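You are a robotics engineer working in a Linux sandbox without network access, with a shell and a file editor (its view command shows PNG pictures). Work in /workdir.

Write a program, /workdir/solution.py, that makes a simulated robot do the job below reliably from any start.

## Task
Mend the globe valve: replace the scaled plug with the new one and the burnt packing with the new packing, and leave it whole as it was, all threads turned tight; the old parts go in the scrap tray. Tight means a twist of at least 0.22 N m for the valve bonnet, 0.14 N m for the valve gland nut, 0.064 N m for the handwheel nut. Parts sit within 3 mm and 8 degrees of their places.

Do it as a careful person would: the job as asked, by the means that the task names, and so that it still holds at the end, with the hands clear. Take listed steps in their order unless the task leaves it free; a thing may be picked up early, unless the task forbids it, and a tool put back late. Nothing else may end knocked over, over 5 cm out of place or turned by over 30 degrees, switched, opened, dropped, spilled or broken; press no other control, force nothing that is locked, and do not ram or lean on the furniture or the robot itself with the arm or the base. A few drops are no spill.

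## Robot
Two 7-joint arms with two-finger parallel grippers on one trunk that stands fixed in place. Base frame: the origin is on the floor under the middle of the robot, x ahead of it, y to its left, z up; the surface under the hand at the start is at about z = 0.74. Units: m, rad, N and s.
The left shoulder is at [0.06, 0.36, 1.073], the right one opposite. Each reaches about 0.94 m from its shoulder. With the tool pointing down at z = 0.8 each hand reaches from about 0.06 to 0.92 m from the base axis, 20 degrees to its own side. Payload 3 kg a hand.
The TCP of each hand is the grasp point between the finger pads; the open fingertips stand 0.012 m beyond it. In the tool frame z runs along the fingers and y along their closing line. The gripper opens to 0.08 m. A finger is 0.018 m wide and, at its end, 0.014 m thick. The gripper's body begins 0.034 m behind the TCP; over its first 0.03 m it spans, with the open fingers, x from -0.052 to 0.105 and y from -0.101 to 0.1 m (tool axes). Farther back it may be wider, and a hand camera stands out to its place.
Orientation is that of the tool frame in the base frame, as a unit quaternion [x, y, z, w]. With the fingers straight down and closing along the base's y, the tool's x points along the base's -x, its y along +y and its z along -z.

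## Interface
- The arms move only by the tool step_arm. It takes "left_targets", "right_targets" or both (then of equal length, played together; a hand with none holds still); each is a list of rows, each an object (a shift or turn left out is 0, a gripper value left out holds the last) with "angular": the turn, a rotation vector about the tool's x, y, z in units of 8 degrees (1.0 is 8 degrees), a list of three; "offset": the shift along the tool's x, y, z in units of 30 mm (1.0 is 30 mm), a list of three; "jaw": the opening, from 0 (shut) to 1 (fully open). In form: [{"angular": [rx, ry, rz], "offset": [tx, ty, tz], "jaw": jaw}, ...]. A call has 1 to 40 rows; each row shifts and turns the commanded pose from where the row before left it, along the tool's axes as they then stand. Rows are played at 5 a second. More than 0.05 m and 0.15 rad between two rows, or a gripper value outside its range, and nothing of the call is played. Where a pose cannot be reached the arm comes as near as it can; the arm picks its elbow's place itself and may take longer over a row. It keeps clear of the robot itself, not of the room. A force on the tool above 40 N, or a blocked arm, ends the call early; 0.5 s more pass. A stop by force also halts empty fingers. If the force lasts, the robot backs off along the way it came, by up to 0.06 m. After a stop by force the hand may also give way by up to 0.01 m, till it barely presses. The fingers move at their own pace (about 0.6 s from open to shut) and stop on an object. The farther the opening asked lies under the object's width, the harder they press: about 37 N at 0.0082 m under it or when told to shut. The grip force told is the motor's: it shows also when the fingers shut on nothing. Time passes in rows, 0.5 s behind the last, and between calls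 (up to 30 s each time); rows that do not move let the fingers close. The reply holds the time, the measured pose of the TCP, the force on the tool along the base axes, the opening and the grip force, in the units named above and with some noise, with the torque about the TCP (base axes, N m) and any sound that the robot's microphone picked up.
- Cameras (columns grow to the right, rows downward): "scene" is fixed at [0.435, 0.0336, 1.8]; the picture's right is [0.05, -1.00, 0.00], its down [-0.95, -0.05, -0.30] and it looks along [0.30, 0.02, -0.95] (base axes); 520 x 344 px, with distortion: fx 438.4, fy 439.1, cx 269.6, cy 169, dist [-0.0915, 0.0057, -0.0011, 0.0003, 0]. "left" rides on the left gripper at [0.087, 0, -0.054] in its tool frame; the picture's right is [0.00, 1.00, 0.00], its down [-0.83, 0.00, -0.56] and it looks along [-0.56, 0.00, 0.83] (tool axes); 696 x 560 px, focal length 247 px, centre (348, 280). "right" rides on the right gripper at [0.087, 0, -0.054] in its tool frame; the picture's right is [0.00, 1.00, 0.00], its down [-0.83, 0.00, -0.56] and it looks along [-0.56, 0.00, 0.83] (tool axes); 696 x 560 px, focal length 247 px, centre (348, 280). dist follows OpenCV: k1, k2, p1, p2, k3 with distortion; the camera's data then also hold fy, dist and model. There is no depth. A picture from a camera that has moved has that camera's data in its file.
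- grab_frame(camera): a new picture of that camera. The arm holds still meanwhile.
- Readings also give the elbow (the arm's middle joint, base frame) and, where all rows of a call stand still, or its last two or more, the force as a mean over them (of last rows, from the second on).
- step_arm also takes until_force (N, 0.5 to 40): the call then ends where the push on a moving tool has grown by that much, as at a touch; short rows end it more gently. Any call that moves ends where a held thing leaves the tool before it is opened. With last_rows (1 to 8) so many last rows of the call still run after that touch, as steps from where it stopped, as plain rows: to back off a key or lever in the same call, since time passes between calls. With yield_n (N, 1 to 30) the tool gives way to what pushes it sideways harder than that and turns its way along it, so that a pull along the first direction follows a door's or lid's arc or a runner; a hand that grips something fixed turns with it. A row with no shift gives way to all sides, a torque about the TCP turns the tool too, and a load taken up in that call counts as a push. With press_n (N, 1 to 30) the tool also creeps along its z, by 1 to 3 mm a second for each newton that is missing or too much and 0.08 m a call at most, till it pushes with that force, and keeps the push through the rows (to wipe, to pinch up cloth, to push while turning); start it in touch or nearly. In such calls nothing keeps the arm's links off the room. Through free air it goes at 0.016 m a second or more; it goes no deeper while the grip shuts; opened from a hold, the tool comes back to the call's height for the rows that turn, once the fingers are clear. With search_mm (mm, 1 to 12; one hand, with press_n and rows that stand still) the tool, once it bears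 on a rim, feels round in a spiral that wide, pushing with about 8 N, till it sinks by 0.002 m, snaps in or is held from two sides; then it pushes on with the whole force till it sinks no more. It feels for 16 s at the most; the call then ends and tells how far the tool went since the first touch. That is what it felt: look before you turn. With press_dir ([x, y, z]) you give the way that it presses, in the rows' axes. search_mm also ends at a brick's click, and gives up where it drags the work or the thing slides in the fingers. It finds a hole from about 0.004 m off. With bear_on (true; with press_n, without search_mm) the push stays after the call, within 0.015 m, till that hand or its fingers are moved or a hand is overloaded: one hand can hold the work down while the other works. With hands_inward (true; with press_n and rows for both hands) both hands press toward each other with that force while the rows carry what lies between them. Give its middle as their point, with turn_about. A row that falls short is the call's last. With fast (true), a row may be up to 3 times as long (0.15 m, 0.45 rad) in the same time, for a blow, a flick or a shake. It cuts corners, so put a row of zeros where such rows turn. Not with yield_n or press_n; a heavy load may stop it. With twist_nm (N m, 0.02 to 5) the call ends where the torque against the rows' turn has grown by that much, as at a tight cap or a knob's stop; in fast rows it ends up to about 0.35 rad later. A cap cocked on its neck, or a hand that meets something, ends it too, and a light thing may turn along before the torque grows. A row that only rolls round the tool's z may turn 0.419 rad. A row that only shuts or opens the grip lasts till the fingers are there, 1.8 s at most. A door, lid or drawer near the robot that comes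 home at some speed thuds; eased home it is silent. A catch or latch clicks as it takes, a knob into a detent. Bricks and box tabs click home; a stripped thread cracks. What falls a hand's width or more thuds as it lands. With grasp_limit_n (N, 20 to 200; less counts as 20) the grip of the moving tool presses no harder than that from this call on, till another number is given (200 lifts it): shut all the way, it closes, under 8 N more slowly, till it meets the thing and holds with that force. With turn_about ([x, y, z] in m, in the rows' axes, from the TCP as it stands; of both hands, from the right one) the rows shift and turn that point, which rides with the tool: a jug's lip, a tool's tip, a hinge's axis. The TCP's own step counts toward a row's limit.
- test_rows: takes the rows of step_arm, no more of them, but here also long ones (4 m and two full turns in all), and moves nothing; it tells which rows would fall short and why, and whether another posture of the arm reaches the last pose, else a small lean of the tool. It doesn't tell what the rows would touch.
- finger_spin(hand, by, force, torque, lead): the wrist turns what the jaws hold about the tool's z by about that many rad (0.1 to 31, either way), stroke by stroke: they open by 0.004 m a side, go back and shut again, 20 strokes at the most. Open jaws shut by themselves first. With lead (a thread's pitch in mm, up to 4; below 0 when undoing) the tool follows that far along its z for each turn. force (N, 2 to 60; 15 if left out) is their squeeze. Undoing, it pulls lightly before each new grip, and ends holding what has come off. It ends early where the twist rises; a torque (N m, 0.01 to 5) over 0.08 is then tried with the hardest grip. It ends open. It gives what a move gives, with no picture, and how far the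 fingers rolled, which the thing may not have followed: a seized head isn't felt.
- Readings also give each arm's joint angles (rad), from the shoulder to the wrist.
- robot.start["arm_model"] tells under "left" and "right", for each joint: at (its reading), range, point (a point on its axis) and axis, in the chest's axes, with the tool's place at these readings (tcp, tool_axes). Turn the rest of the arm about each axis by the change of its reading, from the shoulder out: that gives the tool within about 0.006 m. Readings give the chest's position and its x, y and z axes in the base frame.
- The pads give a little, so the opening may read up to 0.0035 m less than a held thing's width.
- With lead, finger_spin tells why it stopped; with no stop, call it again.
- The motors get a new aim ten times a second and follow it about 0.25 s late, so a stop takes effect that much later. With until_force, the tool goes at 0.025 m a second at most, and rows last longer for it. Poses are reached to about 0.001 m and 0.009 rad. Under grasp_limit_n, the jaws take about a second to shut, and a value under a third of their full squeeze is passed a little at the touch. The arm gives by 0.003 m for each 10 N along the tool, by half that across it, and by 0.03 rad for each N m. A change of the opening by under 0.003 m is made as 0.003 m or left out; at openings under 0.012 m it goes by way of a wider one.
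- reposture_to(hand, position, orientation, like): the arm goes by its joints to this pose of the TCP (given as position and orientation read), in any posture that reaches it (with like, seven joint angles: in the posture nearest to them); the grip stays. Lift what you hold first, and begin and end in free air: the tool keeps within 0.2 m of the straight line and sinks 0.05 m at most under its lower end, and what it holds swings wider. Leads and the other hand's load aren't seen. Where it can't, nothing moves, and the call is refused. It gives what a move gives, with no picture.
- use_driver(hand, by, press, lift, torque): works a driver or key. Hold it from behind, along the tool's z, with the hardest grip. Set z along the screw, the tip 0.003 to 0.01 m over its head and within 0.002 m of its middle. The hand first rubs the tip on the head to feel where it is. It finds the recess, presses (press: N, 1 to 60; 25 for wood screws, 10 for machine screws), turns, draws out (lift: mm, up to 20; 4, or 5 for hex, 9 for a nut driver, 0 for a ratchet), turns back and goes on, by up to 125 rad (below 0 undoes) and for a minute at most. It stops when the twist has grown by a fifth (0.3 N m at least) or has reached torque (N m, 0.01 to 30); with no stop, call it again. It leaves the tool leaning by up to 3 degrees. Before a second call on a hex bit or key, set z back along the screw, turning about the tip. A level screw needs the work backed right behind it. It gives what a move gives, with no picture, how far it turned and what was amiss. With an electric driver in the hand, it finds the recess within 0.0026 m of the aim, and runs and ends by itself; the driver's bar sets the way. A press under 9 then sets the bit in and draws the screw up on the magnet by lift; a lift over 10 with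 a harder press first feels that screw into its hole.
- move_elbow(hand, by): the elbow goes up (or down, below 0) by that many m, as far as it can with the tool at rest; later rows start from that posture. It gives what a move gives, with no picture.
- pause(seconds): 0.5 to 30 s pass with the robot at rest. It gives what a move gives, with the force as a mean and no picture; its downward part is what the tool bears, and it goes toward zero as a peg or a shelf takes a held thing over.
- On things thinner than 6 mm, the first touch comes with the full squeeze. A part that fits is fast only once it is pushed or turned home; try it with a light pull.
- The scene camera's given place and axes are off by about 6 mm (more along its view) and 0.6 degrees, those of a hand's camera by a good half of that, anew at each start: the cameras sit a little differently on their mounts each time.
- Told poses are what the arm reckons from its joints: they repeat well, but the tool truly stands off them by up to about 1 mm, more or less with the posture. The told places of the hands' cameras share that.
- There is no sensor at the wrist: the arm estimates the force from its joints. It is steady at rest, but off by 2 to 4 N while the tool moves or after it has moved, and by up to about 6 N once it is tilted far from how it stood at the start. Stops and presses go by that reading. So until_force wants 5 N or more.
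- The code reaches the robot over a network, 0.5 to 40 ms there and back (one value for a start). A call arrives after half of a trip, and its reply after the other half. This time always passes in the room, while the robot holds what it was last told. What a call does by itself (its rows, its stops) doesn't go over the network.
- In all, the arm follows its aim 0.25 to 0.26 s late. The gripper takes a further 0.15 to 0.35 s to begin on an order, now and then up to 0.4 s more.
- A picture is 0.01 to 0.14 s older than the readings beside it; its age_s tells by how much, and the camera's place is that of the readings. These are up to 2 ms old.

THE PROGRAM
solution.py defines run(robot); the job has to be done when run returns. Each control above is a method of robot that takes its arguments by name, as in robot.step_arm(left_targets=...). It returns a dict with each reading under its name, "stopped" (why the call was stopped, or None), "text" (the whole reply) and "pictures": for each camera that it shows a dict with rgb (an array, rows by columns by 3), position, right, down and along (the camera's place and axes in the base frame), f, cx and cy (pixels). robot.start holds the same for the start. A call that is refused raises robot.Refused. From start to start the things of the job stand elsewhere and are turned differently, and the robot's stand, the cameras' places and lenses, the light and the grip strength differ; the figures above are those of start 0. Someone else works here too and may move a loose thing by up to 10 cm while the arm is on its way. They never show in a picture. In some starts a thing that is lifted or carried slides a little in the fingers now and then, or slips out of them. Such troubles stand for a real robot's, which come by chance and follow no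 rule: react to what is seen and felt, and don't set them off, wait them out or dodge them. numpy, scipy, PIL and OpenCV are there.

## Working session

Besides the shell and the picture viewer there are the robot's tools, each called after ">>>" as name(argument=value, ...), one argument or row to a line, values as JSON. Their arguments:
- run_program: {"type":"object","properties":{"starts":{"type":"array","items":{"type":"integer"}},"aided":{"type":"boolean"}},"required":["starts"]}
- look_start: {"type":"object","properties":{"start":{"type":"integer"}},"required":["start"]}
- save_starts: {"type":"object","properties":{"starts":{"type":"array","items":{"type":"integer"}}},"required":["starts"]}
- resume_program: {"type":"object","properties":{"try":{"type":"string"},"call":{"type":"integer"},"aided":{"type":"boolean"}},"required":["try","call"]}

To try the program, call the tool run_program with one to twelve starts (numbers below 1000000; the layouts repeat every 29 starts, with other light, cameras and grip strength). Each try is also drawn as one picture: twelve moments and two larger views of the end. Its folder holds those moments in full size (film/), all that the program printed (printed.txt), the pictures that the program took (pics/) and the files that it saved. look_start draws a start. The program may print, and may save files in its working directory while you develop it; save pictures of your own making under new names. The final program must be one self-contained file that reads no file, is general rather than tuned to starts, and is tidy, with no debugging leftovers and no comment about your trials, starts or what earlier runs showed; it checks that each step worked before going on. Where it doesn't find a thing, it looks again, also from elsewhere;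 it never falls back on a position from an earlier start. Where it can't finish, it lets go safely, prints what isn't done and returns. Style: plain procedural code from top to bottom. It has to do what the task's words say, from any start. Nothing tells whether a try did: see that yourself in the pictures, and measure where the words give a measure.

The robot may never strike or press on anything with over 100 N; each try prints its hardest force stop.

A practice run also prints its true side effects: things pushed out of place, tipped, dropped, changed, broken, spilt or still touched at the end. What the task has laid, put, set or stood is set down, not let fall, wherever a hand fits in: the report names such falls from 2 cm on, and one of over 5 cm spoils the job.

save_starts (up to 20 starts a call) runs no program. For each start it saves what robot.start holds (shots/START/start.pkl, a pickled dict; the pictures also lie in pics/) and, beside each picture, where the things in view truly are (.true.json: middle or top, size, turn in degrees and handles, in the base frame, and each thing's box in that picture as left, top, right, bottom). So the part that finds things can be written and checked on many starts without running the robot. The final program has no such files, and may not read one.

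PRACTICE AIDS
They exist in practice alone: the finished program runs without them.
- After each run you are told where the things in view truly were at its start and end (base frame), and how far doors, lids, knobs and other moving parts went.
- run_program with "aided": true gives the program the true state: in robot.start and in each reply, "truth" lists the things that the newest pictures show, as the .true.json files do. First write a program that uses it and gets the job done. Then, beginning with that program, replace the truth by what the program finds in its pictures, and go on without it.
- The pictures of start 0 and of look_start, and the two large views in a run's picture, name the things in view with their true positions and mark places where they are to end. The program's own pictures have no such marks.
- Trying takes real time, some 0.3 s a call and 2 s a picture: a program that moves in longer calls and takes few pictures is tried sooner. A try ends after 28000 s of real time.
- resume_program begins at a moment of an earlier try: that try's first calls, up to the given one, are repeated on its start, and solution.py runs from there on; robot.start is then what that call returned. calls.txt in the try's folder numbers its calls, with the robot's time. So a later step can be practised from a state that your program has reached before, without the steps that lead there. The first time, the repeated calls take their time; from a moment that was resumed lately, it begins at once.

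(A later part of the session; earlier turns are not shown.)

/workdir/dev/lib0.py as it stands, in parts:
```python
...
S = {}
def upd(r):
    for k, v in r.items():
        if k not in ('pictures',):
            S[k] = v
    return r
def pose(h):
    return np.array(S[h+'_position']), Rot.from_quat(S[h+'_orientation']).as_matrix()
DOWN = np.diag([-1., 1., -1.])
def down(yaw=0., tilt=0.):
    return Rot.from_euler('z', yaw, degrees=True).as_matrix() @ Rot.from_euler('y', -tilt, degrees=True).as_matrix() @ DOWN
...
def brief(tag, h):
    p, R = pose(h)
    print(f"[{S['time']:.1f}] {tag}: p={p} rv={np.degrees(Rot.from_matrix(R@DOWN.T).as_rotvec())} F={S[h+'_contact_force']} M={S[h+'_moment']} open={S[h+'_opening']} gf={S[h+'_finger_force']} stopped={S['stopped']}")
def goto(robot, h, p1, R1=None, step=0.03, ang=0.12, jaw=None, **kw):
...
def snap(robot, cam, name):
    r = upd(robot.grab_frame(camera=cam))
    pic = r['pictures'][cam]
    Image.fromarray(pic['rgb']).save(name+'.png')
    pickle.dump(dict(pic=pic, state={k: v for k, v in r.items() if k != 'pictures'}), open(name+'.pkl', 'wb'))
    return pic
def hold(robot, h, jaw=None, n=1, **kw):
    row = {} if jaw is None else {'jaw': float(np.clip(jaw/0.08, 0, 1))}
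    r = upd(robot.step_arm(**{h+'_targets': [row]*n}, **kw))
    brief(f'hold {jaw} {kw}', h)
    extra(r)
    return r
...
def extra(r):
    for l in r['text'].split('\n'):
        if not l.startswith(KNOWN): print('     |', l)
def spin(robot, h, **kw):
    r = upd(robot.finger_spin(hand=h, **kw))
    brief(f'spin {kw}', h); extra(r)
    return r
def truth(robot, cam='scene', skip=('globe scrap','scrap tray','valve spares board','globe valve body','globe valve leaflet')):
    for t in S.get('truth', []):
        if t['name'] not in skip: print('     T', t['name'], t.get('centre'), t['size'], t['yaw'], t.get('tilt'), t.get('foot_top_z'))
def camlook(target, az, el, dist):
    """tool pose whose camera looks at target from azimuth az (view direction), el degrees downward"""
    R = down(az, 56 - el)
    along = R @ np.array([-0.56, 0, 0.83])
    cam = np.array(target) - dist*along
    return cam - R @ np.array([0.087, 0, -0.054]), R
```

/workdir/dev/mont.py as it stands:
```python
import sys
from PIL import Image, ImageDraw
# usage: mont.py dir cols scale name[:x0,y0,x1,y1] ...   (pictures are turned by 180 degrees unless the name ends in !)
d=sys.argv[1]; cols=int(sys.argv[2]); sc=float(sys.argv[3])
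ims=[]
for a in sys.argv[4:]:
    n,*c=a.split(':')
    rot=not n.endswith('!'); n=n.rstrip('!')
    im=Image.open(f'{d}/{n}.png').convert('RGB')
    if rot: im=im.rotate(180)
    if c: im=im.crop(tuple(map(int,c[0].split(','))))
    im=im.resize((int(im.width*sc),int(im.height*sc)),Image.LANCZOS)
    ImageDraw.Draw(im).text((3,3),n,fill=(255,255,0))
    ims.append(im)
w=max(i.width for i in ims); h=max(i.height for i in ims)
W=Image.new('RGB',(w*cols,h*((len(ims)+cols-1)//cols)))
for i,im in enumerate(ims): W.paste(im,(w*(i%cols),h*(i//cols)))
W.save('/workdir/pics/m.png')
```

```bash
cd /workdir && cat > dev/kin.py <<'EOF'
def rodr(a, t):
    K = np.array([[0, -a[2], a[1]], [a[2], 0, -a[0]], [-a[1], a[0], 0]])
    return np.eye(3) + np.sin(t)*K + (1-np.cos(t))*K@K
def fk(M, q):
    R = np.eye(3); t = np.array([0, 0, 1.073]); P = []; A = []
    for i in range(7):
        a = np.array(M['axis'][i]); a = a/np.linalg.norm(a); p = np.array(M['point'][i])
        P.append(R@p+t); A.append(R@a)
        Q = rodr(a, q[i]-M['at'][i])
        t = t + R@(p-Q@p); R = R@Q
    return R@np.array(M['tcp'])+t, R@np.array(M['tool_axes']).T, np.array(P), np.array(A)
def ik(M, p, R, q0, n=80, margin=0.05):
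    lo, hi = np.array(M['range']).T
    q = np.clip(np.array(q0, float), lo+margin, hi-margin)
    for _ in range(n):
        pp, RR, P, A = fk(M, q)
        e = np.r_[p-pp, 0.3*Rot.from_matrix(R@RR.T).as_rotvec()]
        if np.linalg.norm(e) < 2e-4: return q
        J = np.vstack([np.cross(A, pp-P).T, 0.3*A.T])
        dq = J.T@np.linalg.solve(J@J.T+1e-4*np.eye(6), e)
        bad = ((q+dq > hi-margin) | (q+dq < lo+margin))
        if bad.any():
            J[:, bad] *= 0.05
            dq = J.T@np.linalg.solve(J@J.T+1e-4*np.eye(6), e); dq[bad] *= 0.05
        q = np.clip(q+dq*min(1, 0.5/np.abs(dq).max()), lo+margin, hi-margin)
    return None
EOF
cat dev/lib0.py dev/kin.py > dev/t1.py && cat >> dev/t1.py <<'EOF'
d=pickle.load(open('/workdir/shots/1/start.pkl','rb'))
M=d['arm_model']['left']
print(fk(M,[2.871, -0.239, -2.34, 2.546, 0.248, -0.569, -0.183])[:2])
print(fk(M,[0,0,0,0,0,0,0])[2:], fk(M,[0,0,0,0,0,0,0])[:2])
rng=np.random.default_rng(0)
lo,hi=np.array(M['range']).T
for V in [(0.635,-0.02),(0.635,0.08),(0.785,-0.07)]:
  for az in [-20,-45,-70,-90]:
    R=down(az,88); p=np.array([*V,0.897])
    sols=[]
    for k in range(60):
        q=ik(M,p,R,rng.uniform(lo,hi))
        if q is not None:
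            P=fk(M,q)[2]
            sols.append((min((q-lo).min(),(hi-q).min()),q,P[3],P[4]))
    sols=[s for s in sols if s[2][2]>0.95]
    sols.sort(key=lambda s:-s[0])
    print(V,az,len(sols))
    for s in sols[:3]: print('   ',round(s[0],2),s[1].round(2),s[2].round(2),s[3].round(2))
EOF
python3 dev/t1.py
```

```text
(array([0.5858, 0.1014, 1.0078]), array([[-0.5628,  0.3777,  0.7352],
       [ 0.1259,  0.9183, -0.3754],
       [-0.8169, -0.1187, -0.5644]]))
(array([[ 0.06  ,  0.36  ,  1.073 ],
       [ 0.06  ,  0.36  ,  1.073 ],
       [ 0.06  ,  0.36  ,  1.389 ],
       [ 0.1425,  0.36  ,  1.389 ],
       [ 0.06  ,  0.36  ,  1.773 ],
       [ 0.06  ,  0.36  ,  1.773 ],
       [-0.028 ,  0.36  ,  1.88  ]]), array([[ 0.    ,  0.    , -1.    ],
       [-0.0001,  1.    ,  0.    ],
       [ 0.0001, -0.    , -1.    ],
       [-0.    ,  1.    ,  0.    ],
       [ 0.0001,  0.0001, -1.    ],
       [ 0.    ,  1.    ,  0.    ],
       [ 0.0001,  0.0001, -1.    ]])) (array([-0.028 ,  0.3599,  1.98  ]), array([[ 1.    ,  0.0001, -0.0001],
       [-0.0001,  1.    , -0.0001],
       [ 0.0001,  0.0001,  1.    ]]))
(0.635, -0.02) -20 13
    0.3 [ 1.78  1.27 -1.17  1.98 -2.56  0.62 -2.41] [0.07 0.04 1.14] [ 0.42 -0.01  0.97]
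    0.3 [ 1.8   1.32 -1.2   1.97 -2.57  0.59 -2.35] [0.06 0.04 1.12] [ 0.42 -0.01  0.97]
    0.29 [-1.41 -1.16  2.03  2.   -2.57  0.68 -2.51] [0.08 0.05 1.16] [0.43 0.   0.98]
(0.635, -0.02) -45 14
    0.17 [-0.24  0.78  0.77  2.06  2.69  0.91 -3.41] [0.33 0.37 1.26] [0.51 0.14 0.99]
    0.15 [-0.33  0.85  0.86  2.05  2.67  0.87 -3.5 ] [0.34 0.39 1.24] [0.51 0.15 0.99]
    0.14 [-0.11  0.7   0.63  2.07  2.72  0.95 -3.32] [0.32 0.34 1.27] [0.5  0.14 0.99]
(0.635, -0.02) -70 30
    0.75 [-0.12  0.74  0.57  1.96  2.06  0.95 -2.89] [0.33 0.35 1.26] [0.55 0.16 0.99]
    0.72 [ 0.11  0.66  0.32  1.98  2.14  1.07 -2.83] [0.31 0.31 1.27] [0.54 0.16 0.99]
    0.66 [-0.38  0.91  0.87  1.94  1.93  0.74 -2.99] [0.35 0.4  1.23] [0.55 0.17 0.99]
(0.635, -0.02) -90 27
    0.99 [ 0.39  0.74 -0.08  1.82  1.86  1.4  -2.56] [0.32 0.26 1.25] [0.59 0.18 0.98]
    0.98 [ 0.15  0.75  0.21  1.81  1.73  1.26 -2.59] [0.33 0.3  1.25] [0.59 0.18 0.98]
    0.96 [ 0.08  0.76  0.29  1.81  1.69  1.22 -2.59] [0.33 0.32 1.25] [0.59 0.18 0.98]
(0.635, 0.08) -20 8
    0.16 [ 1.79  1.3  -1.19  2.2  -2.7   0.81 -2.2 ] [0.07 0.04 1.13] [0.42 0.08 0.96]
    0.15 [ 1.77  1.25 -1.17  2.21 -2.71  0.83 -2.24] [0.07 0.04 1.14] [0.42 0.09 0.96]
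    0.13 [ 1.68  1.08 -1.1   2.23 -2.73  0.9  -2.41] [0.1  0.06 1.19] [0.42 0.09 0.97]
(0.635, 0.08) -45 20
    0.36 [-0.45  0.68  0.76  2.21  2.51  0.96 -3.29] [0.31 0.41 1.28] [0.5  0.23 0.99]
    0.33 [-0.34  0.62  0.66  2.22  2.53  1.   -3.22] [0.3  0.39 1.29] [0.5  0.23 0.99]
    0.33 [-0.5   0.72  0.82  2.21  2.49  0.93 -3.32] [0.31 0.43 1.27] [0.5  0.24 0.99]
(0.635, 0.08) -70 32
    0.84 [-0.11  0.61  0.34  2.1   1.97  1.16 -2.8 ] [0.31 0.36 1.29] [0.54 0.26 0.99]
    0.82 [ 0.12  0.58  0.09  2.11  2.04  1.27 -2.76] [0.3  0.32 1.29] [0.53 0.26 0.99]
    0.79 [-0.39  0.7   0.64  2.09  1.86  1.   -2.85] [0.31 0.41 1.27] [0.54 0.26 0.99]
(0.635, 0.08) -90 29
    1.01 [-0.11  0.71  0.29  1.9   1.55  1.32 -2.6 ] [0.33 0.37 1.26] [0.59 0.28 0.98]
    0.99 [ 0.5   0.73 -0.4   1.91  1.85  1.67 -2.57] [0.31 0.26 1.26] [0.59 0.28 0.98]
    0.94 [-0.35  0.79  0.57  1.91  1.41  1.17 -2.59] [0.33 0.41 1.25] [0.59 0.28 0.98]
(0.785, -0.07) -20 12
    0.34 [-1.86 -1.38  2.04  1.27 -2.52  0.41 -2.58] [0.22 0.08 1.1 ] [ 0.58 -0.04  0.98]
    0.34 [-1.88 -1.35  2.08  1.28 -2.53  0.43 -2.63] [0.23 0.08 1.1 ] [ 0.58 -0.04  0.98]
    0.33 [-1.86 -1.4   2.02  1.26 -2.51  0.4  -2.56] [0.22 0.08 1.09] [ 0.58 -0.05  0.98]
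(0.785, -0.07) -45 5
    0.35 [ 0.04  1.08  0.64  1.33  2.51  0.58 -3.2 ] [0.37 0.3  1.16] [0.64 0.08 0.99]
    0.23 [-0.13  1.26  0.95  1.28  2.41  0.45 -3.42] [0.38 0.34 1.12] [0.66 0.09 0.99]
    0.22 [ 0.31  0.96  0.25  1.37  2.64  0.71 -2.97] [0.34 0.25 1.19] [0.63 0.06 0.99]
(0.785, -0.07) -70 22
    0.66 [ 0.17  1.07  0.36  1.25  1.87  0.85 -2.51] [0.36 0.28 1.16] [0.67 0.1  0.98]
    0.65 [ 0.14  1.08  0.42  1.25  1.83  0.82 -2.52] [0.37 0.28 1.15] [0.67 0.1  0.98]
    0.63 [ 0.54  1.04 -0.21  1.29  2.23  1.09 -2.39] [0.34 0.21 1.16] [0.66 0.1  0.97]
(0.785, -0.07) -90 21
    0.49 [ 0.4   1.24 -0.15  0.93  1.86  1.33 -2.17] [0.36 0.24 1.1 ] [0.71 0.14 0.95]
    0.49 [ 0.41  1.24 -0.17  0.93  1.87  1.34 -2.17] [0.36 0.24 1.1 ] [0.71 0.14 0.95]
    0.48 [ 0.48  1.25 -0.3   0.94  1.99  1.39 -2.15] [0.36 0.23 1.1 ] [0.71 0.14 0.95]
```

```bash
cd /workdir && cat > dev/rect.py <<'EOF'
import sys, pickle, numpy as np, cv2
def project(c, P):
    d = np.asarray(P, float) - c['position']
    z = d@c['along']
    return np.stack([c['cx']+c['f']*(d@c['right'])/z, c['cy']+c['f']*(d@c['down'])/z], -1)
def side(c, V, z0, z1, w, sc=6):
    """picture on the upright plane through V that faces the camera; sc px per mm"""
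    n = np.array([V[0]-c['position'][0], V[1]-c['position'][1], 0]); n /= np.linalg.norm(n)
    u = np.array([n[1], -n[0], 0])
    s = np.arange(-w, w, 0.001/sc); z = np.arange(z1, z0, -0.001/sc)
    P = np.array([V[0], V[1], 0]) + s[None, :, None]*u + z[:, None, None]*np.array([0, 0, 1])
    uv = project(c, P).astype(np.float32)
    im = cv2.remap(c['rgb'], uv[..., 0]-0.5, uv[..., 1]-0.5, cv2.INTER_CUBIC)
    for zz in range(int(np.ceil(z0*1000)), int(z1*1000)+1):
        r = int(round((z1*1000-zz)*sc))
        cv2.line(im, (0, r), (14 if zz % 5 == 0 else 6, r), (0, 255, 0), 1)
        if zz % 10 == 0:
            cv2.putText(im, str(zz), (16, r+4), 0, 0.4, (0, 255, 0)); im[max(0, min(r, im.shape[0]-1)), ::6] = (0, 255, 0)
    for ss in range(-int(w*100)*10, int(w*1000)+1, 10):
        k = int(round((ss+w*1000)*sc))
        if 0 <= k < im.shape[1]: im[::6, k] = (0, 255, 255); cv2.putText(im, str(ss), (k-8, 12), 0, 0.4, (0, 255, 255))
    return im
def top(c, V, z, w, sc=6):
    s = np.arange(w, -w, -0.001/sc)
    P = np.array([V[0], V[1], z]) + s[:, None, None]*np.array([1, 0, 0]) + s[None, :, None]*np.array([0, 1, 0])
    uv = project(c, P).astype(np.float32)
    im = cv2.remap(c['rgb'], uv[..., 0]-0.5, uv[..., 1]-0.5, cv2.INTER_CUBIC)
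    for ss in range(-int(w*100)*10, int(w*1000)+1, 10):
        k = int(round((ss+w*1000)*sc))
        if 0 <= k < im.shape[1]: im[::6, k] = (0, 255, 255); im[k, ::6] = (0, 255, 255)
    return im
def load(f): return pickle.load(open(f+'.pkl', 'rb'))['pic']
def save(ims, f='/workdir/pics/m.png'):
    h = max(i.shape[0] for i in ims)
    cv2.imwrite(f, np.hstack([np.pad(i, ((0, h-i.shape[0]), (0, 4), (0, 0))) for i in ims])[..., ::-1])
EOF
cd dev && python3 -c "
from rect import *
d='../runs/003_start1/'
save([side(load(d+'valve1'),(0.635,-0.02),0.735,0.93,0.075,6),side(load(d+'valve0'),(0.635,-0.02),0.735,0.93,0.04,6),side(load(d+'plug0'),(0.574,0.22),0.735,0.81,0.02,10)])
"
```

```text
(no output)
```

View /workdir/pics/m.png

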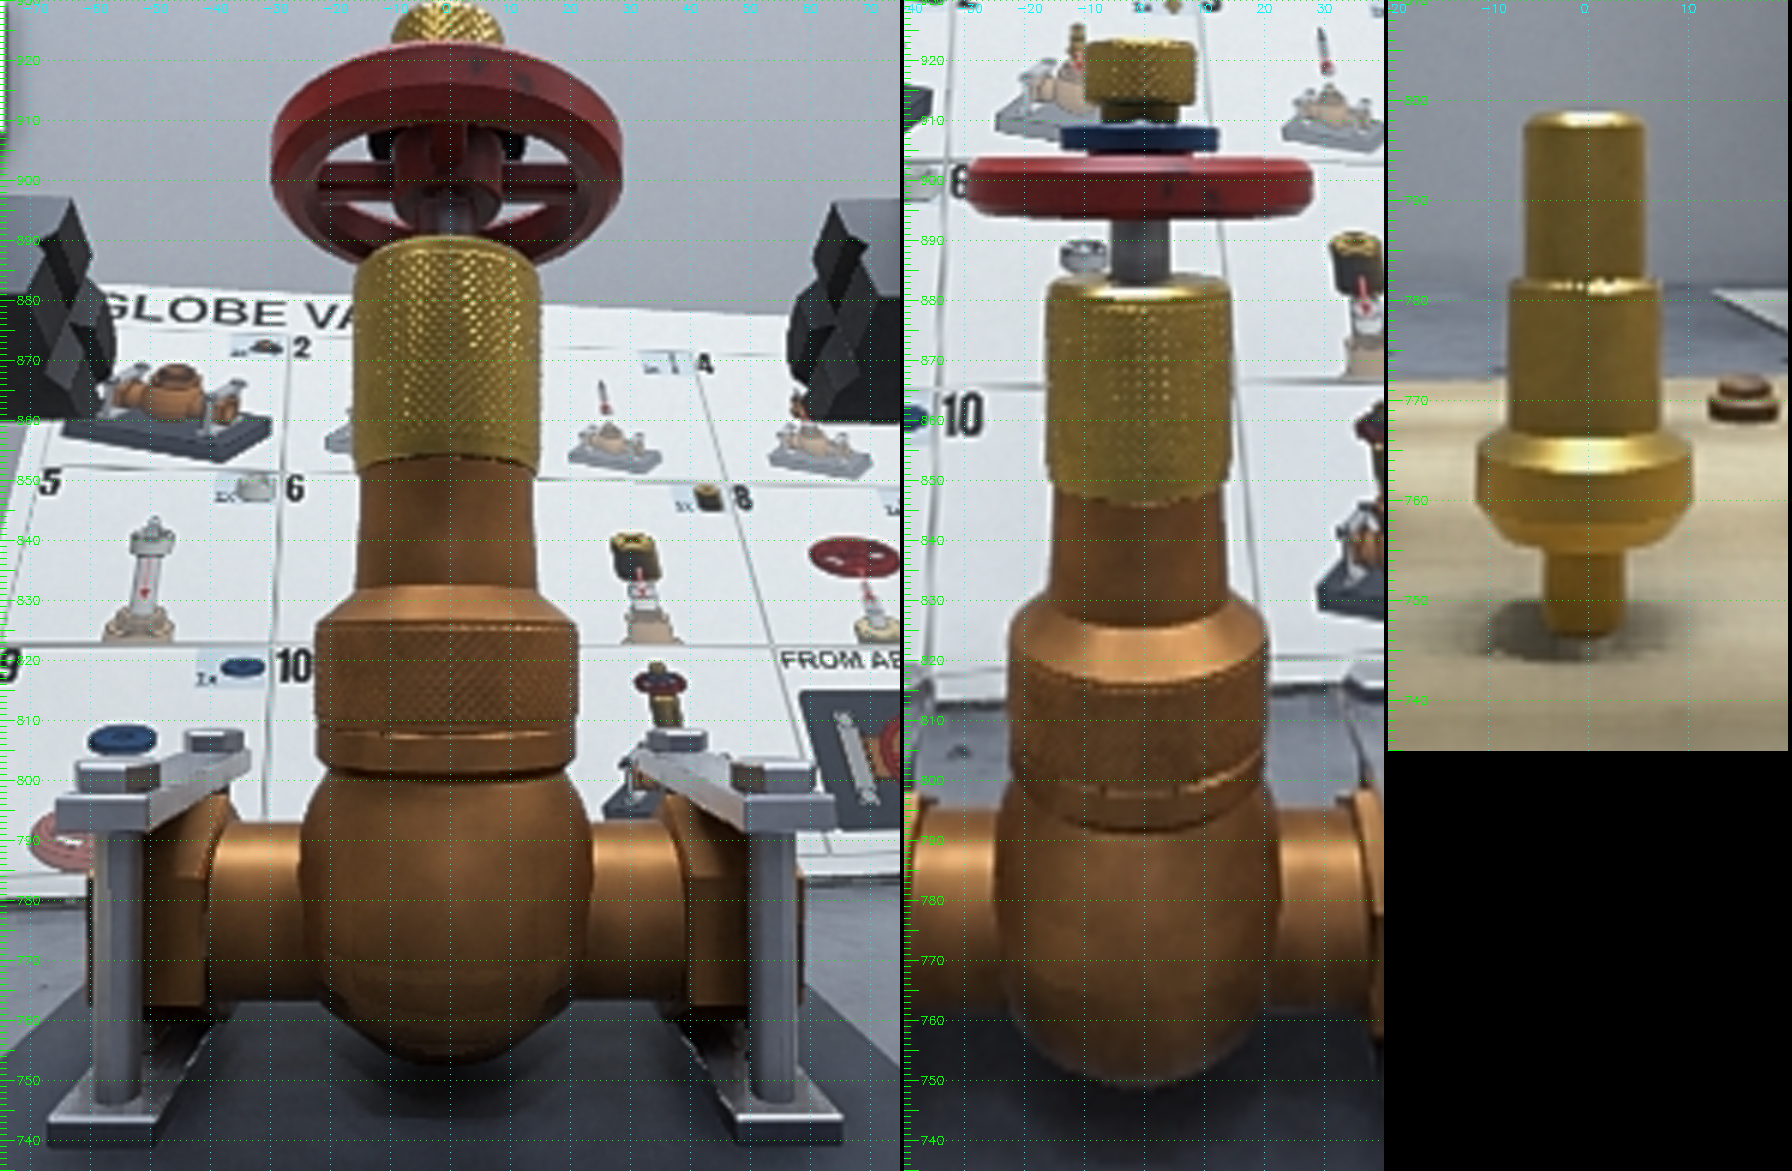

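```bash
cd /workdir && cat dev/lib0.py > solution.py && cat >> solution.py <<'EOF'
def run(robot):
    upd(robot.start)
    goto(robot, 'right', [0.62, -0.2, 1.05], down(), jaw=0.25)
    goto(robot, 'left', *camlook([0.62, -0.2, 1.09], -90, 0, 0.4))
    snap(robot, 'left', 'h0')
    goto(robot, 'right', [0.62, -0.2, 1.05], down(-90))
    snap(robot, 'left', 'h1')
    goto(robot, 'right', [0.62, -0.03, 1.10], down(-90))
    snap(robot, 'left', 'h2')
    goto(robot, 'right', [0.62, -0.2, 1.05], down(0))
    goto(robot, 'left', [0.55, 0.3, 1.1], down(0))
    h = 'right'
    for k, (y, z) in enumerate([(0.08, 0.93), (-0.13, 0.93)]):
        goto(robot, h, [0.70, y, 1.1], down(0, 10))
        goto(robot, h, [0.78, y, 1.0], down(0, 10))
        goto(robot, h, [0.79, y, 0.90], down(0, 10))
        snap(robot, h, f'p{k}')
        goto(robot, h, [0.78, y, 1.0], down(0, 10))
        goto(robot, h, [0.80, y, 1.01], down(0, 20))
        snap(robot, h, f'q{k}')
EOF
```

```text
(no output)
```

>>> run_program(
  starts=[1],
  aided=true,
)

```text
start 1: the program ran to its end; ended at 35 s after 23 calls; force stops 0; side effects: none; picture: runs/006_start1/film.png
truly, at the start (base frame, m): new plug middle [0.574, 0.22, 0.774], turned 75.0 degrees; new packing middle [0.648, 0.367, 0.745], turned 31.0 degrees; red handwheel middle [0.635, -0.02, 0.9], turned -90.0 degrees; wheel washer middle [0.635, -0.02, 0.907], turned -90.0 degrees; valve bonnet middle [0.635, -0.02, 0.836], turned -90.0 degrees; valve gland nut middle [0.635, -0.02, 0.868], turned -90.0 degrees; handwheel nut middle [0.635, -0.02, 0.916], turned -90.0 degrees; globe scrap top [0.661, -0.273, 0.744], turned -114.0 degrees; scrap tray middle [0.661, -0.273, 0.751], turned -114.0 degrees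; valve spares board middle [0.622, 0.217, 0.75], turned -85.0 degrees; globe valve body middle [0.635, -0.02, 0.781], turned -90.0 degrees
truly, at the end (base frame, m): new plug middle [0.574, 0.22, 0.774], turned 75.0 degrees; new packing middle [0.648, 0.367, 0.745], turned 31.0 degrees; valve spindle middle [0.635, -0.02, 0.87], turned -90.0 degrees; red handwheel middle [0.635, -0.02, 0.9], turned -90.0 degrees; wheel washer middle [0.635, -0.02, 0.907], turned -90.0 degrees; valve bonnet middle [0.635, -0.02, 0.836], turned -90.0 degrees; valve gland nut middle [0.635, -0.02, 0.868], turned -90.0 degrees; handwheel nut middle [0.635, -0.02, 0.916], turned -90.0 degrees; globe scrap top [0.661, -0.273, 0.744], turned -114.0 degrees; globe valve leaflet middle [0.886, -0.049, 0.873], turned -84.0 degrees; globe valve body middle [0.635, -0.02, 0.781], turned -90.0 degrees; scrap tray middle [0.661, -0.273, 0.751], turned -114.0 degrees; valve spares board middle [0.622, 0.217, 0.75], turned -85.0 degrees
-1.5, 0.0, -0.2] M=[-0.11, -0.5, -0.14] open=0.0198 gf=0.0 stopped=None
[5.3] goto [0.62   0.1071 1.1319]: p=[0.6204 0.1067 1.1323] rv=[-43.4102 -43.5418 -82.3479] F=[1.9, -0.5, -2.3] M=[-0.03, 0.18, -0.18] open=0.08 gf=0.0 stopped=None
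[8.8] goto [ 0.62 -0.2   1.05]: p=[ 0.6201 -0.2009  1.0502] rv=[ -0.1273   0.1273 -90.162 ] F=[0.1, -0.1, 0.3] M=[0.02, 0.18, -0.14] open=0.0198 gf=0.0 stopped=None
[11.6] goto [ 0.62 -0.03  1.1 ]: p=[ 0.6199 -0.03    1.0997] rv=[  0.3819  -0.1273 -89.9997] F=[-0.5, 0.0, -0.4] M=[-0.08, -0.12, 0.03] open=0.0198 gf=0.1 stopped=None
[15.9] goto [ 0.62 -0.2   1.05]: p=[ 0.6196 -0.1985  1.0506] rv=[0. 0. 0.] F=[-0.1, 0.7, 0.7] M=[-0.24, -0.28, -0.09] open=0.0198 gf=0.0 stopped=None
[19.4] goto [0.55 0.3  1.1 ]: p=[0.5499 0.3002 1.0989] rv=[-0.2292 -0.1146  0.    ] F=[-0.8, -0.4, -1.2] M=[-0.04, -0.2, -0.08] open=0.08 gf=0.1 stopped=None
[21.9] goto [0.7  0.08 1.1 ]: p=[0.6998 0.0797 1.0999] rv=[-0.2295 -9.8699  0.2295] F=[-1.2, -1.2, 0.9] M=[0.02, -0.22, -0.05] open=0.0198 gf=0.1 stopped=None
[23.4] goto [0.78 0.08 1.  ]: p=[0.753  0.0795 1.0315] rv=[ 0.     -9.9842 -0.1148] F=[1.0, -0.3, -0.1] M=[0.09, 0.08, -0.1] open=0.0198 gf=0.0 stopped=None
[24.3] goto [0.79 0.08 0.9 ]: p=[0.7631 0.0786 0.9886] rv=[ 0.1148 -9.9842 -0.1148] F=[-0.5, 1.4, 2.2] M=[-0.22, -0.12, -0.07] open=0.0198 gf=0.0 stopped=None
[25.3] goto [0.78 0.08 1.  ]: p=[0.7631 0.0785 0.9882] rv=[ 0.     -9.9842 -0.1148] F=[1.0, -0.7, 1.4] M=[0.08, 0.14, -0.01] open=0.0198 gf=0.1 stopped=None
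[26.2] goto [0.8  0.08 1.01]: p=[0.7888 0.0777 1.0044] rv=[  0.2301 -17.7188   0.    ] F=[-0.8, 0.1, 1.4] M=[-0.08, -0.13, -0.15] open=0.0198 gf=0.0 stopped=None
[29.0] goto [ 0.7  -0.13  1.1 ]: p=[ 0.7003 -0.1303  1.1001] rv=[ 0.2295 -9.9841  0.    ] F=[-0.4, -0.4, 1.4] M=[-0.04, -0.03, -0.05] open=0.0198 gf=0.1 stopped=None
[30.6] goto [ 0.78 -0.13  1.  ]: p=[ 0.7809 -0.1302  1.0008] rv=[ 0.1148 -9.87   -0.1148] F=[-0.3, 0.1, 1.7] M=[-0.03, 0.07, -0.14] open=0.0198 gf=0.0 stopped=None
[31.9] goto [ 0.79 -0.13  0.9 ]: p=[ 0.7905 -0.1306  0.8997] rv=[ -0.2295 -10.2125   0.    ] F=[-0.5, 0.7, 2.0] M=[0.01, -0.03, -0.29] open=0.0198 gf=0.0 stopped=None
[33.5] goto [ 0.78 -0.13  1.  ]: p=[ 0.7797 -0.1296  0.9987] rv=[ -0.459  -10.2124   0.    ] F=[0.6, 0.2, 0.1] M=[0.03, -0.11, -0.2] open=0.0198 gf=0.1 stopped=None
[34.5] goto [ 0.8  -0.13  1.01]: p=[ 0.7995 -0.1296  1.0103] rv=[  0.3455 -19.8101   0.2303] F=[0.8, 0.2, 1.4] M=[0.04, -0.13, -0.39] open=0.0198 gf=0.2 stopped=None
```

```bash
cd /workdir/dev && python3 -c "
from rect import *
d='../runs/006_start1/'
save([side(load(d+'h0'),(0.62,-0.2),1.03,1.30,0.14,3),side(load(d+'h1'),(0.62,-0.2),1.03,1.30,0.14,3)],'/workdir/pics/m2.png')
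"; cd ..; python3 dev/mont.py runs/006_start1 2 1.3 p0 q0 p1 q1
```

```text
(no output)
```

View /workdir/pics/m2.png

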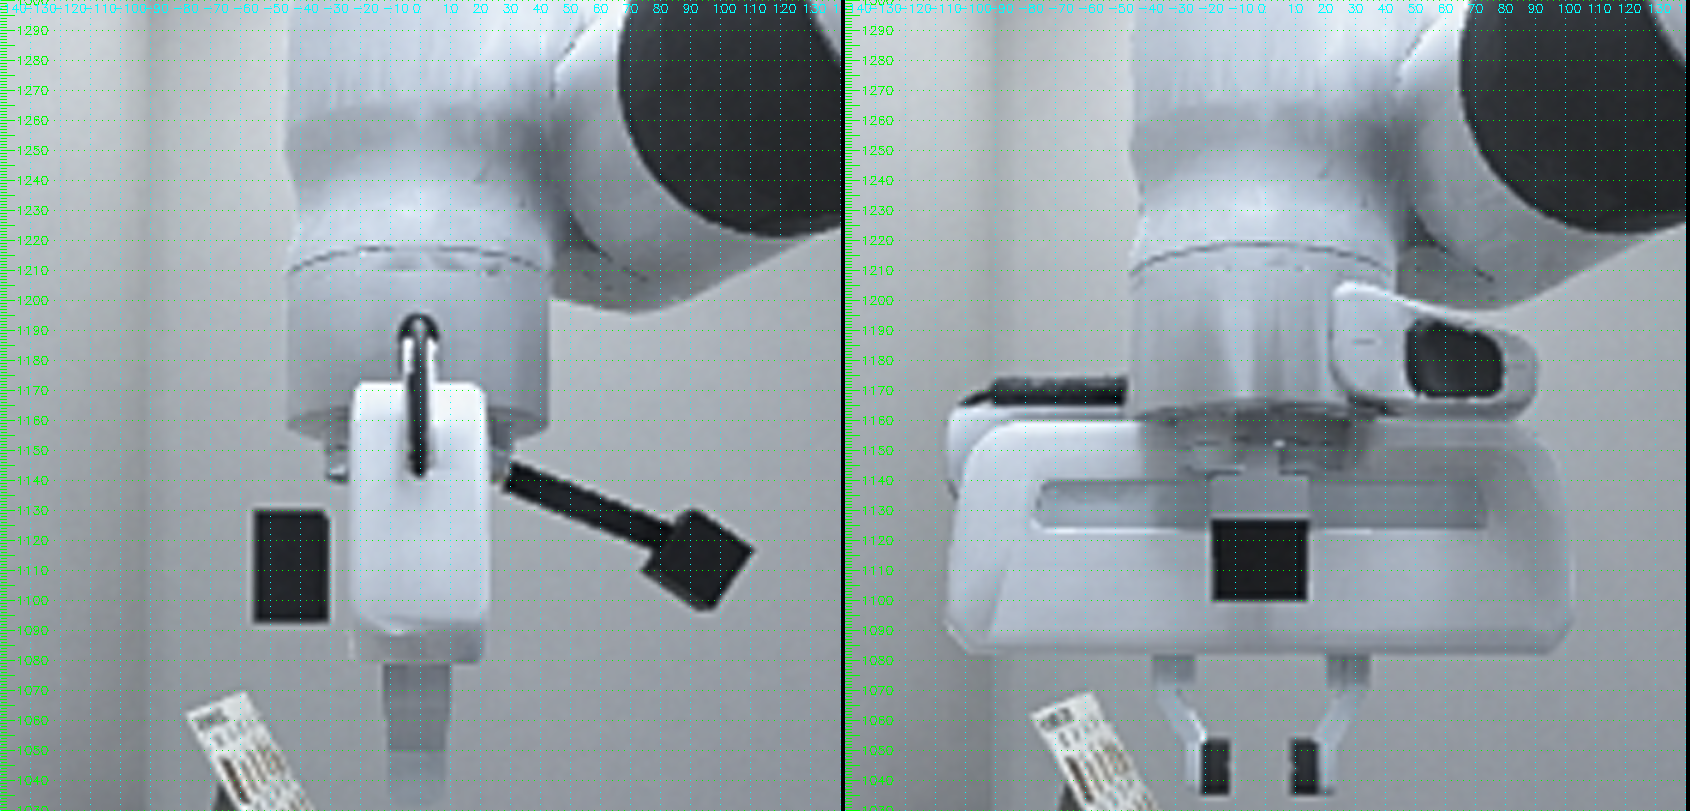

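View /workdir/pics/m.png

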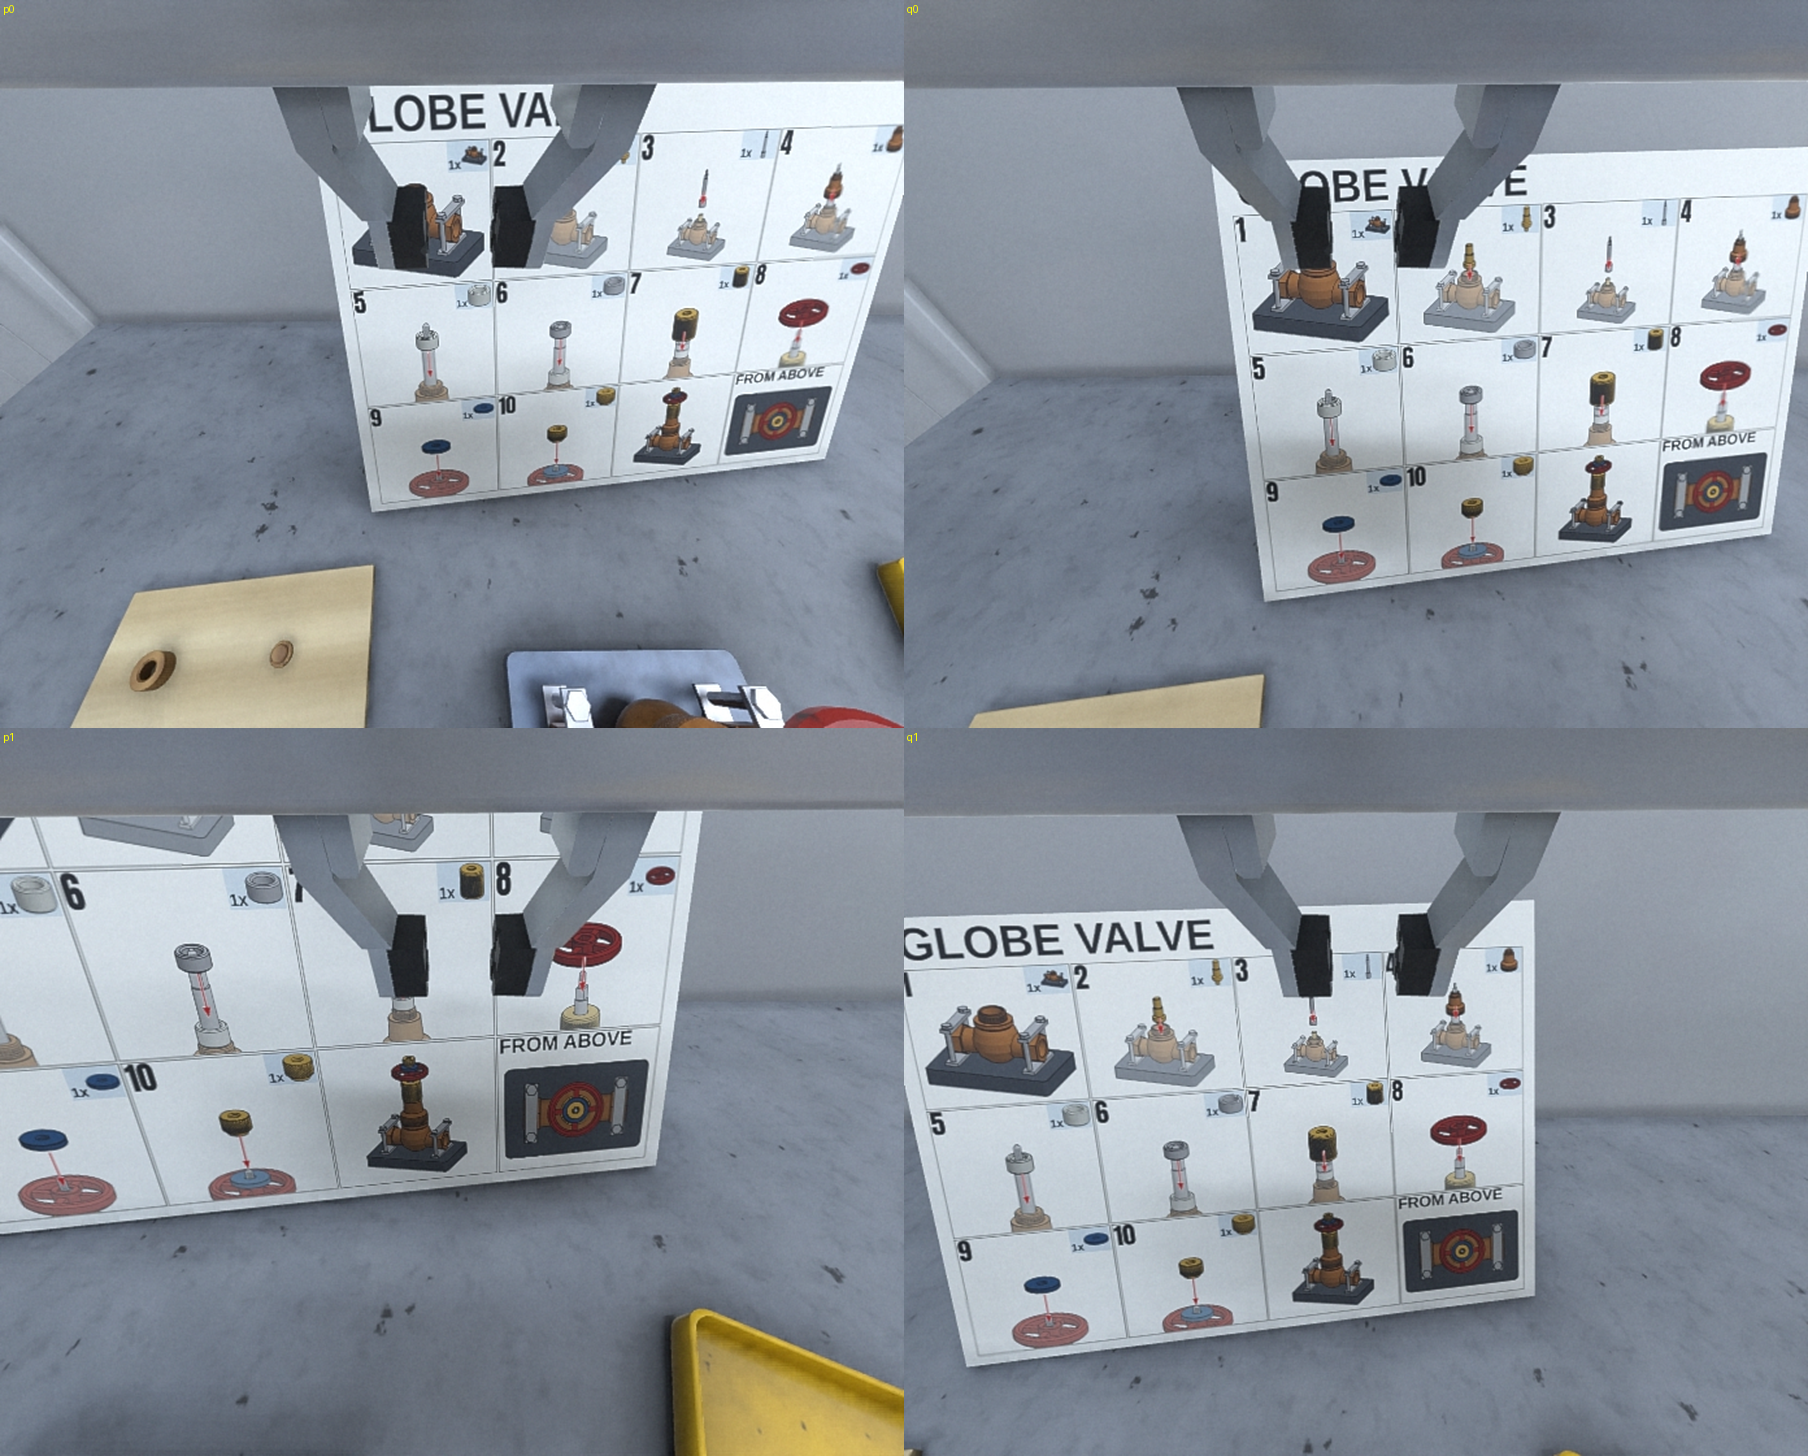

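```bash
cd /workdir && cat >> dev/lib0.py <<'EOF'
def repost(robot, h, p, R, like=None):
    kw = {} if like is None else {'like': list(map(float, like))}
    r = upd(robot.reposture_to(hand=h, position=list(map(float, p)), orientation=list(map(float, Rot.from_matrix(R).as_quat())), **kw))
    brief(f'repost {np.array(p)}', h); print('     q', S[h+'_joint angles']); extra(r)
    return r
EOF
cat dev/lib0.py dev/kin.py > solution.py && cat >> solution.py <<'EOF'
def run(robot):
    upd(robot.start)
    x, y = 0.635, -0.02
    h = 'right'
    R = down(-80, 84)
    W = np.array([x, y, 0.898])
    repost(robot, 'left', W - 0.08*R[:, 2] + [0, 0, 0.06], R, [0.15, 0.75, 0.21, 1.81, 1.83, 1.16, -2.69])
    goto(robot, 'left', W - 0.08*R[:, 2], R)
    snap(robot, 'left', 'b0l')
    goto(robot, 'left', W - 0.003*R[:, 2], R, step=0.01, until_force=8)
    print(S['left_joint angles'])
    hold(robot, 'left', 0.0)
    snap(robot, 'left', 'b1l')
    goto(robot, h, *camlook([x, y, 0.86], 20, 15, 0.28))
    snap(robot, h, 'b1')
    goto(robot, h, [x-0.03, y-0.08, 1.02], down(), jaw=0.4)
    goto(robot, h, [x, y, 0.97], down(), jaw=0.4)
    goto(robot, h, [x, y, 0.924], down(), step=0.01)
    snap(robot, h, 'b2'); snap(robot, 'scene', 'b2s')
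    hold(robot, h, 0.0)
    for i in range(4):
        r = spin(robot, h, by=-6.3, force=30, lead=-1.0, torque=0.3)
        brief('left', 'left')
        snap(robot, h, f'b3{i}'); truth(robot)
        if S[h+'_finger_force'] > 5: break
    snap(robot, 'left', 'b4l')
EOF
```

```text
(no output)
```

>>> run_program(
  starts=[1],
  aided=true,
)

```text
start 1: the program ran to its end; ended at 146 s after 23 calls; force stops 0; side effects: globe wheel is still touched; picture: runs/007_start1/film.png
truly, at the start (base frame, m): new plug middle [0.574, 0.22, 0.774], turned 75.0 degrees; new packing middle [0.648, 0.367, 0.745], turned 31.0 degrees; red handwheel middle [0.635, -0.02, 0.9], turned -90.0 degrees; wheel washer middle [0.635, -0.02, 0.907], turned -90.0 degrees; valve bonnet middle [0.635, -0.02, 0.836], turned -90.0 degrees; valve gland nut middle [0.635, -0.02, 0.868], turned -90.0 degrees; handwheel nut middle [0.635, -0.02, 0.916], turned -90.0 degrees; globe scrap top [0.661, -0.273, 0.744], turned -114.0 degrees; scrap tray middle [0.661, -0.273, 0.751], turned -114.0 degrees; valve spares board middle [0.622, 0.217, 0.75], turned -85.0 degrees; globe valve body middle [0.635, -0.02, 0.781], turned -90.0 degrees
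truly, at the end (base frame, m): new packing middle [0.648, 0.367, 0.745], turned 31.0 degrees; valve spindle middle [0.635, -0.02, 0.87], turned -83.0 degrees; red handwheel middle [0.635, -0.02, 0.901], turned -89.0 degrees; wheel washer middle [0.635, -0.02, 0.908], turned -91.0 degrees; valve bonnet middle [0.635, -0.02, 0.836], turned -90.0 degrees; valve gland nut middle [0.635, -0.02, 0.868], turned -90.0 degrees; handwheel nut middle [0.635, -0.02, 0.919], turned -86.0 degrees; globe scrap top [0.661, -0.273, 0.744], turned -114.0 degrees; globe valve body middle [0.635, -0.02, 0.781], turned -90.0 degrees; globe valve leaflet middle [0.886, -0.049, 0.873], turned -84.0 degrees; valve spares board middle [0.622, 0.217, 0.75], turned -85.0 degrees; scrap tray middle [0.661, -0.273, 0.751], turned -114.0 degrees
8, 0.018, 0.092] -82.0 0 [0.824, 0.916]
     T red handwheel [0.635, -0.02, 0.9] [0.054, 0.054, 0.01] -89.0 0 [0.895, 0.905]
     T wheel washer [0.635, -0.02, 0.907] [0.025, 0.025, 0.004] -91.0 0 [0.905, 0.909]
     T valve bonnet [0.635, -0.02, 0.836] [0.041, 0.041, 0.048] -90.0 0 [0.812, 0.86]
     T valve gland nut [0.635, -0.02, 0.868] [0.029, 0.029, 0.032] -90.0 0 [0.852, 0.884]
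     T handwheel nut [0.635, -0.02, 0.918] [0.017, 0.017, 0.013] -88.0 0 [0.911, 0.924]
[112.4] spin {'by': -6.3, 'force': 30, 'lead': -1.0, 'torque': 0.3}: p=[ 0.6351 -0.0197  0.9271] rv=[  -0.1764   -0.3528 -176.2156] F=[-1.3, 0.1, 0.1] M=[-0.07, -0.14, -0.27] open=0.0262 gf=0.0 stopped=None
     | fingers rolled: -6.301
     | strokes: 3
[112.4] left: p=[ 0.6341 -0.0173  0.8992] rv=[-57.9828 -69.0143 -64.1712] F=[2.0, 0.3, -4.0] M=[-0.19, 0.03, -0.4] open=0.0547 gf=37.5 stopped=None
     T new packing [0.648, 0.367, 0.745] [0.017, 0.017, 0.011] 31.0 0 [0.74, 0.751]
     T valve spindle [0.635, -0.02, 0.87] [0.018, 0.018, 0.092] -82.0 0 [0.824, 0.915]
     T red handwheel [0.635, -0.02, 0.901] [0.054, 0.054, 0.01] -89.0 0 [0.895, 0.906]
     T wheel washer [0.635, -0.02, 0.908] [0.025, 0.025, 0.004] -91.0 0 [0.906, 0.91]
     T valve bonnet [0.635, -0.02, 0.836] [0.041, 0.041, 0.048] -90.0 0 [0.812, 0.86]
     T valve gland nut [0.635, -0.02, 0.868] [0.029, 0.029, 0.032] -90.0 0 [0.852, 0.884]
     T handwheel nut [0.635, -0.02, 0.918] [0.017, 0.017, 0.013] -87.0 0 [0.912, 0.925]
[146.1] spin {'by': -6.3, 'force': 30, 'lead': -1.0, 'torque': 0.3}: p=[ 0.6349 -0.0199  0.9281] rv=[   0.1751   -0.5254 -174.9553] F=[0.4, 0.3, 1.0] M=[-0.03, -0.01, -0.24] open=0.0262 gf=0.1 stopped=None
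     | fingers rolled: -6.301
     | strokes: 3
[146.1] left: p=[ 0.6341 -0.0173  0.8992] rv=[-57.9828 -69.0143 -64.1712] F=[1.8, -0.4, -4.3] M=[-0.16, -0.17, -0.33] open=0.0547 gf=38.3 stopped=None
     T new packing [0.648, 0.367, 0.745] [0.017, 0.017, 0.011] 31.0 0 [0.74, 0.751]
     T valve spindle [0.635, -0.02, 0.87] [0.018, 0.018, 0.092] -83.0 0 [0.824, 0.916]
     T red handwheel [0.635, -0.02, 0.901] [0.054, 0.054, 0.01] -89.0 0 [0.895, 0.906]
     T wheel washer [0.635, -0.02, 0.908] [0.025, 0.025, 0.004] -91.0 0 [0.906, 0.91]
     T valve bonnet [0.635, -0.02, 0.836] [0.041, 0.041, 0.048] -90.0 0 [0.812, 0.86]
     T valve gland nut [0.635, -0.02, 0.868] [0.029, 0.029, 0.032] -90.0 0 [0.852, 0.884]
     T handwheel nut [0.635, -0.02, 0.919] [0.017, 0.017, 0.013] -86.0 0 [0.913, 0.926]
```

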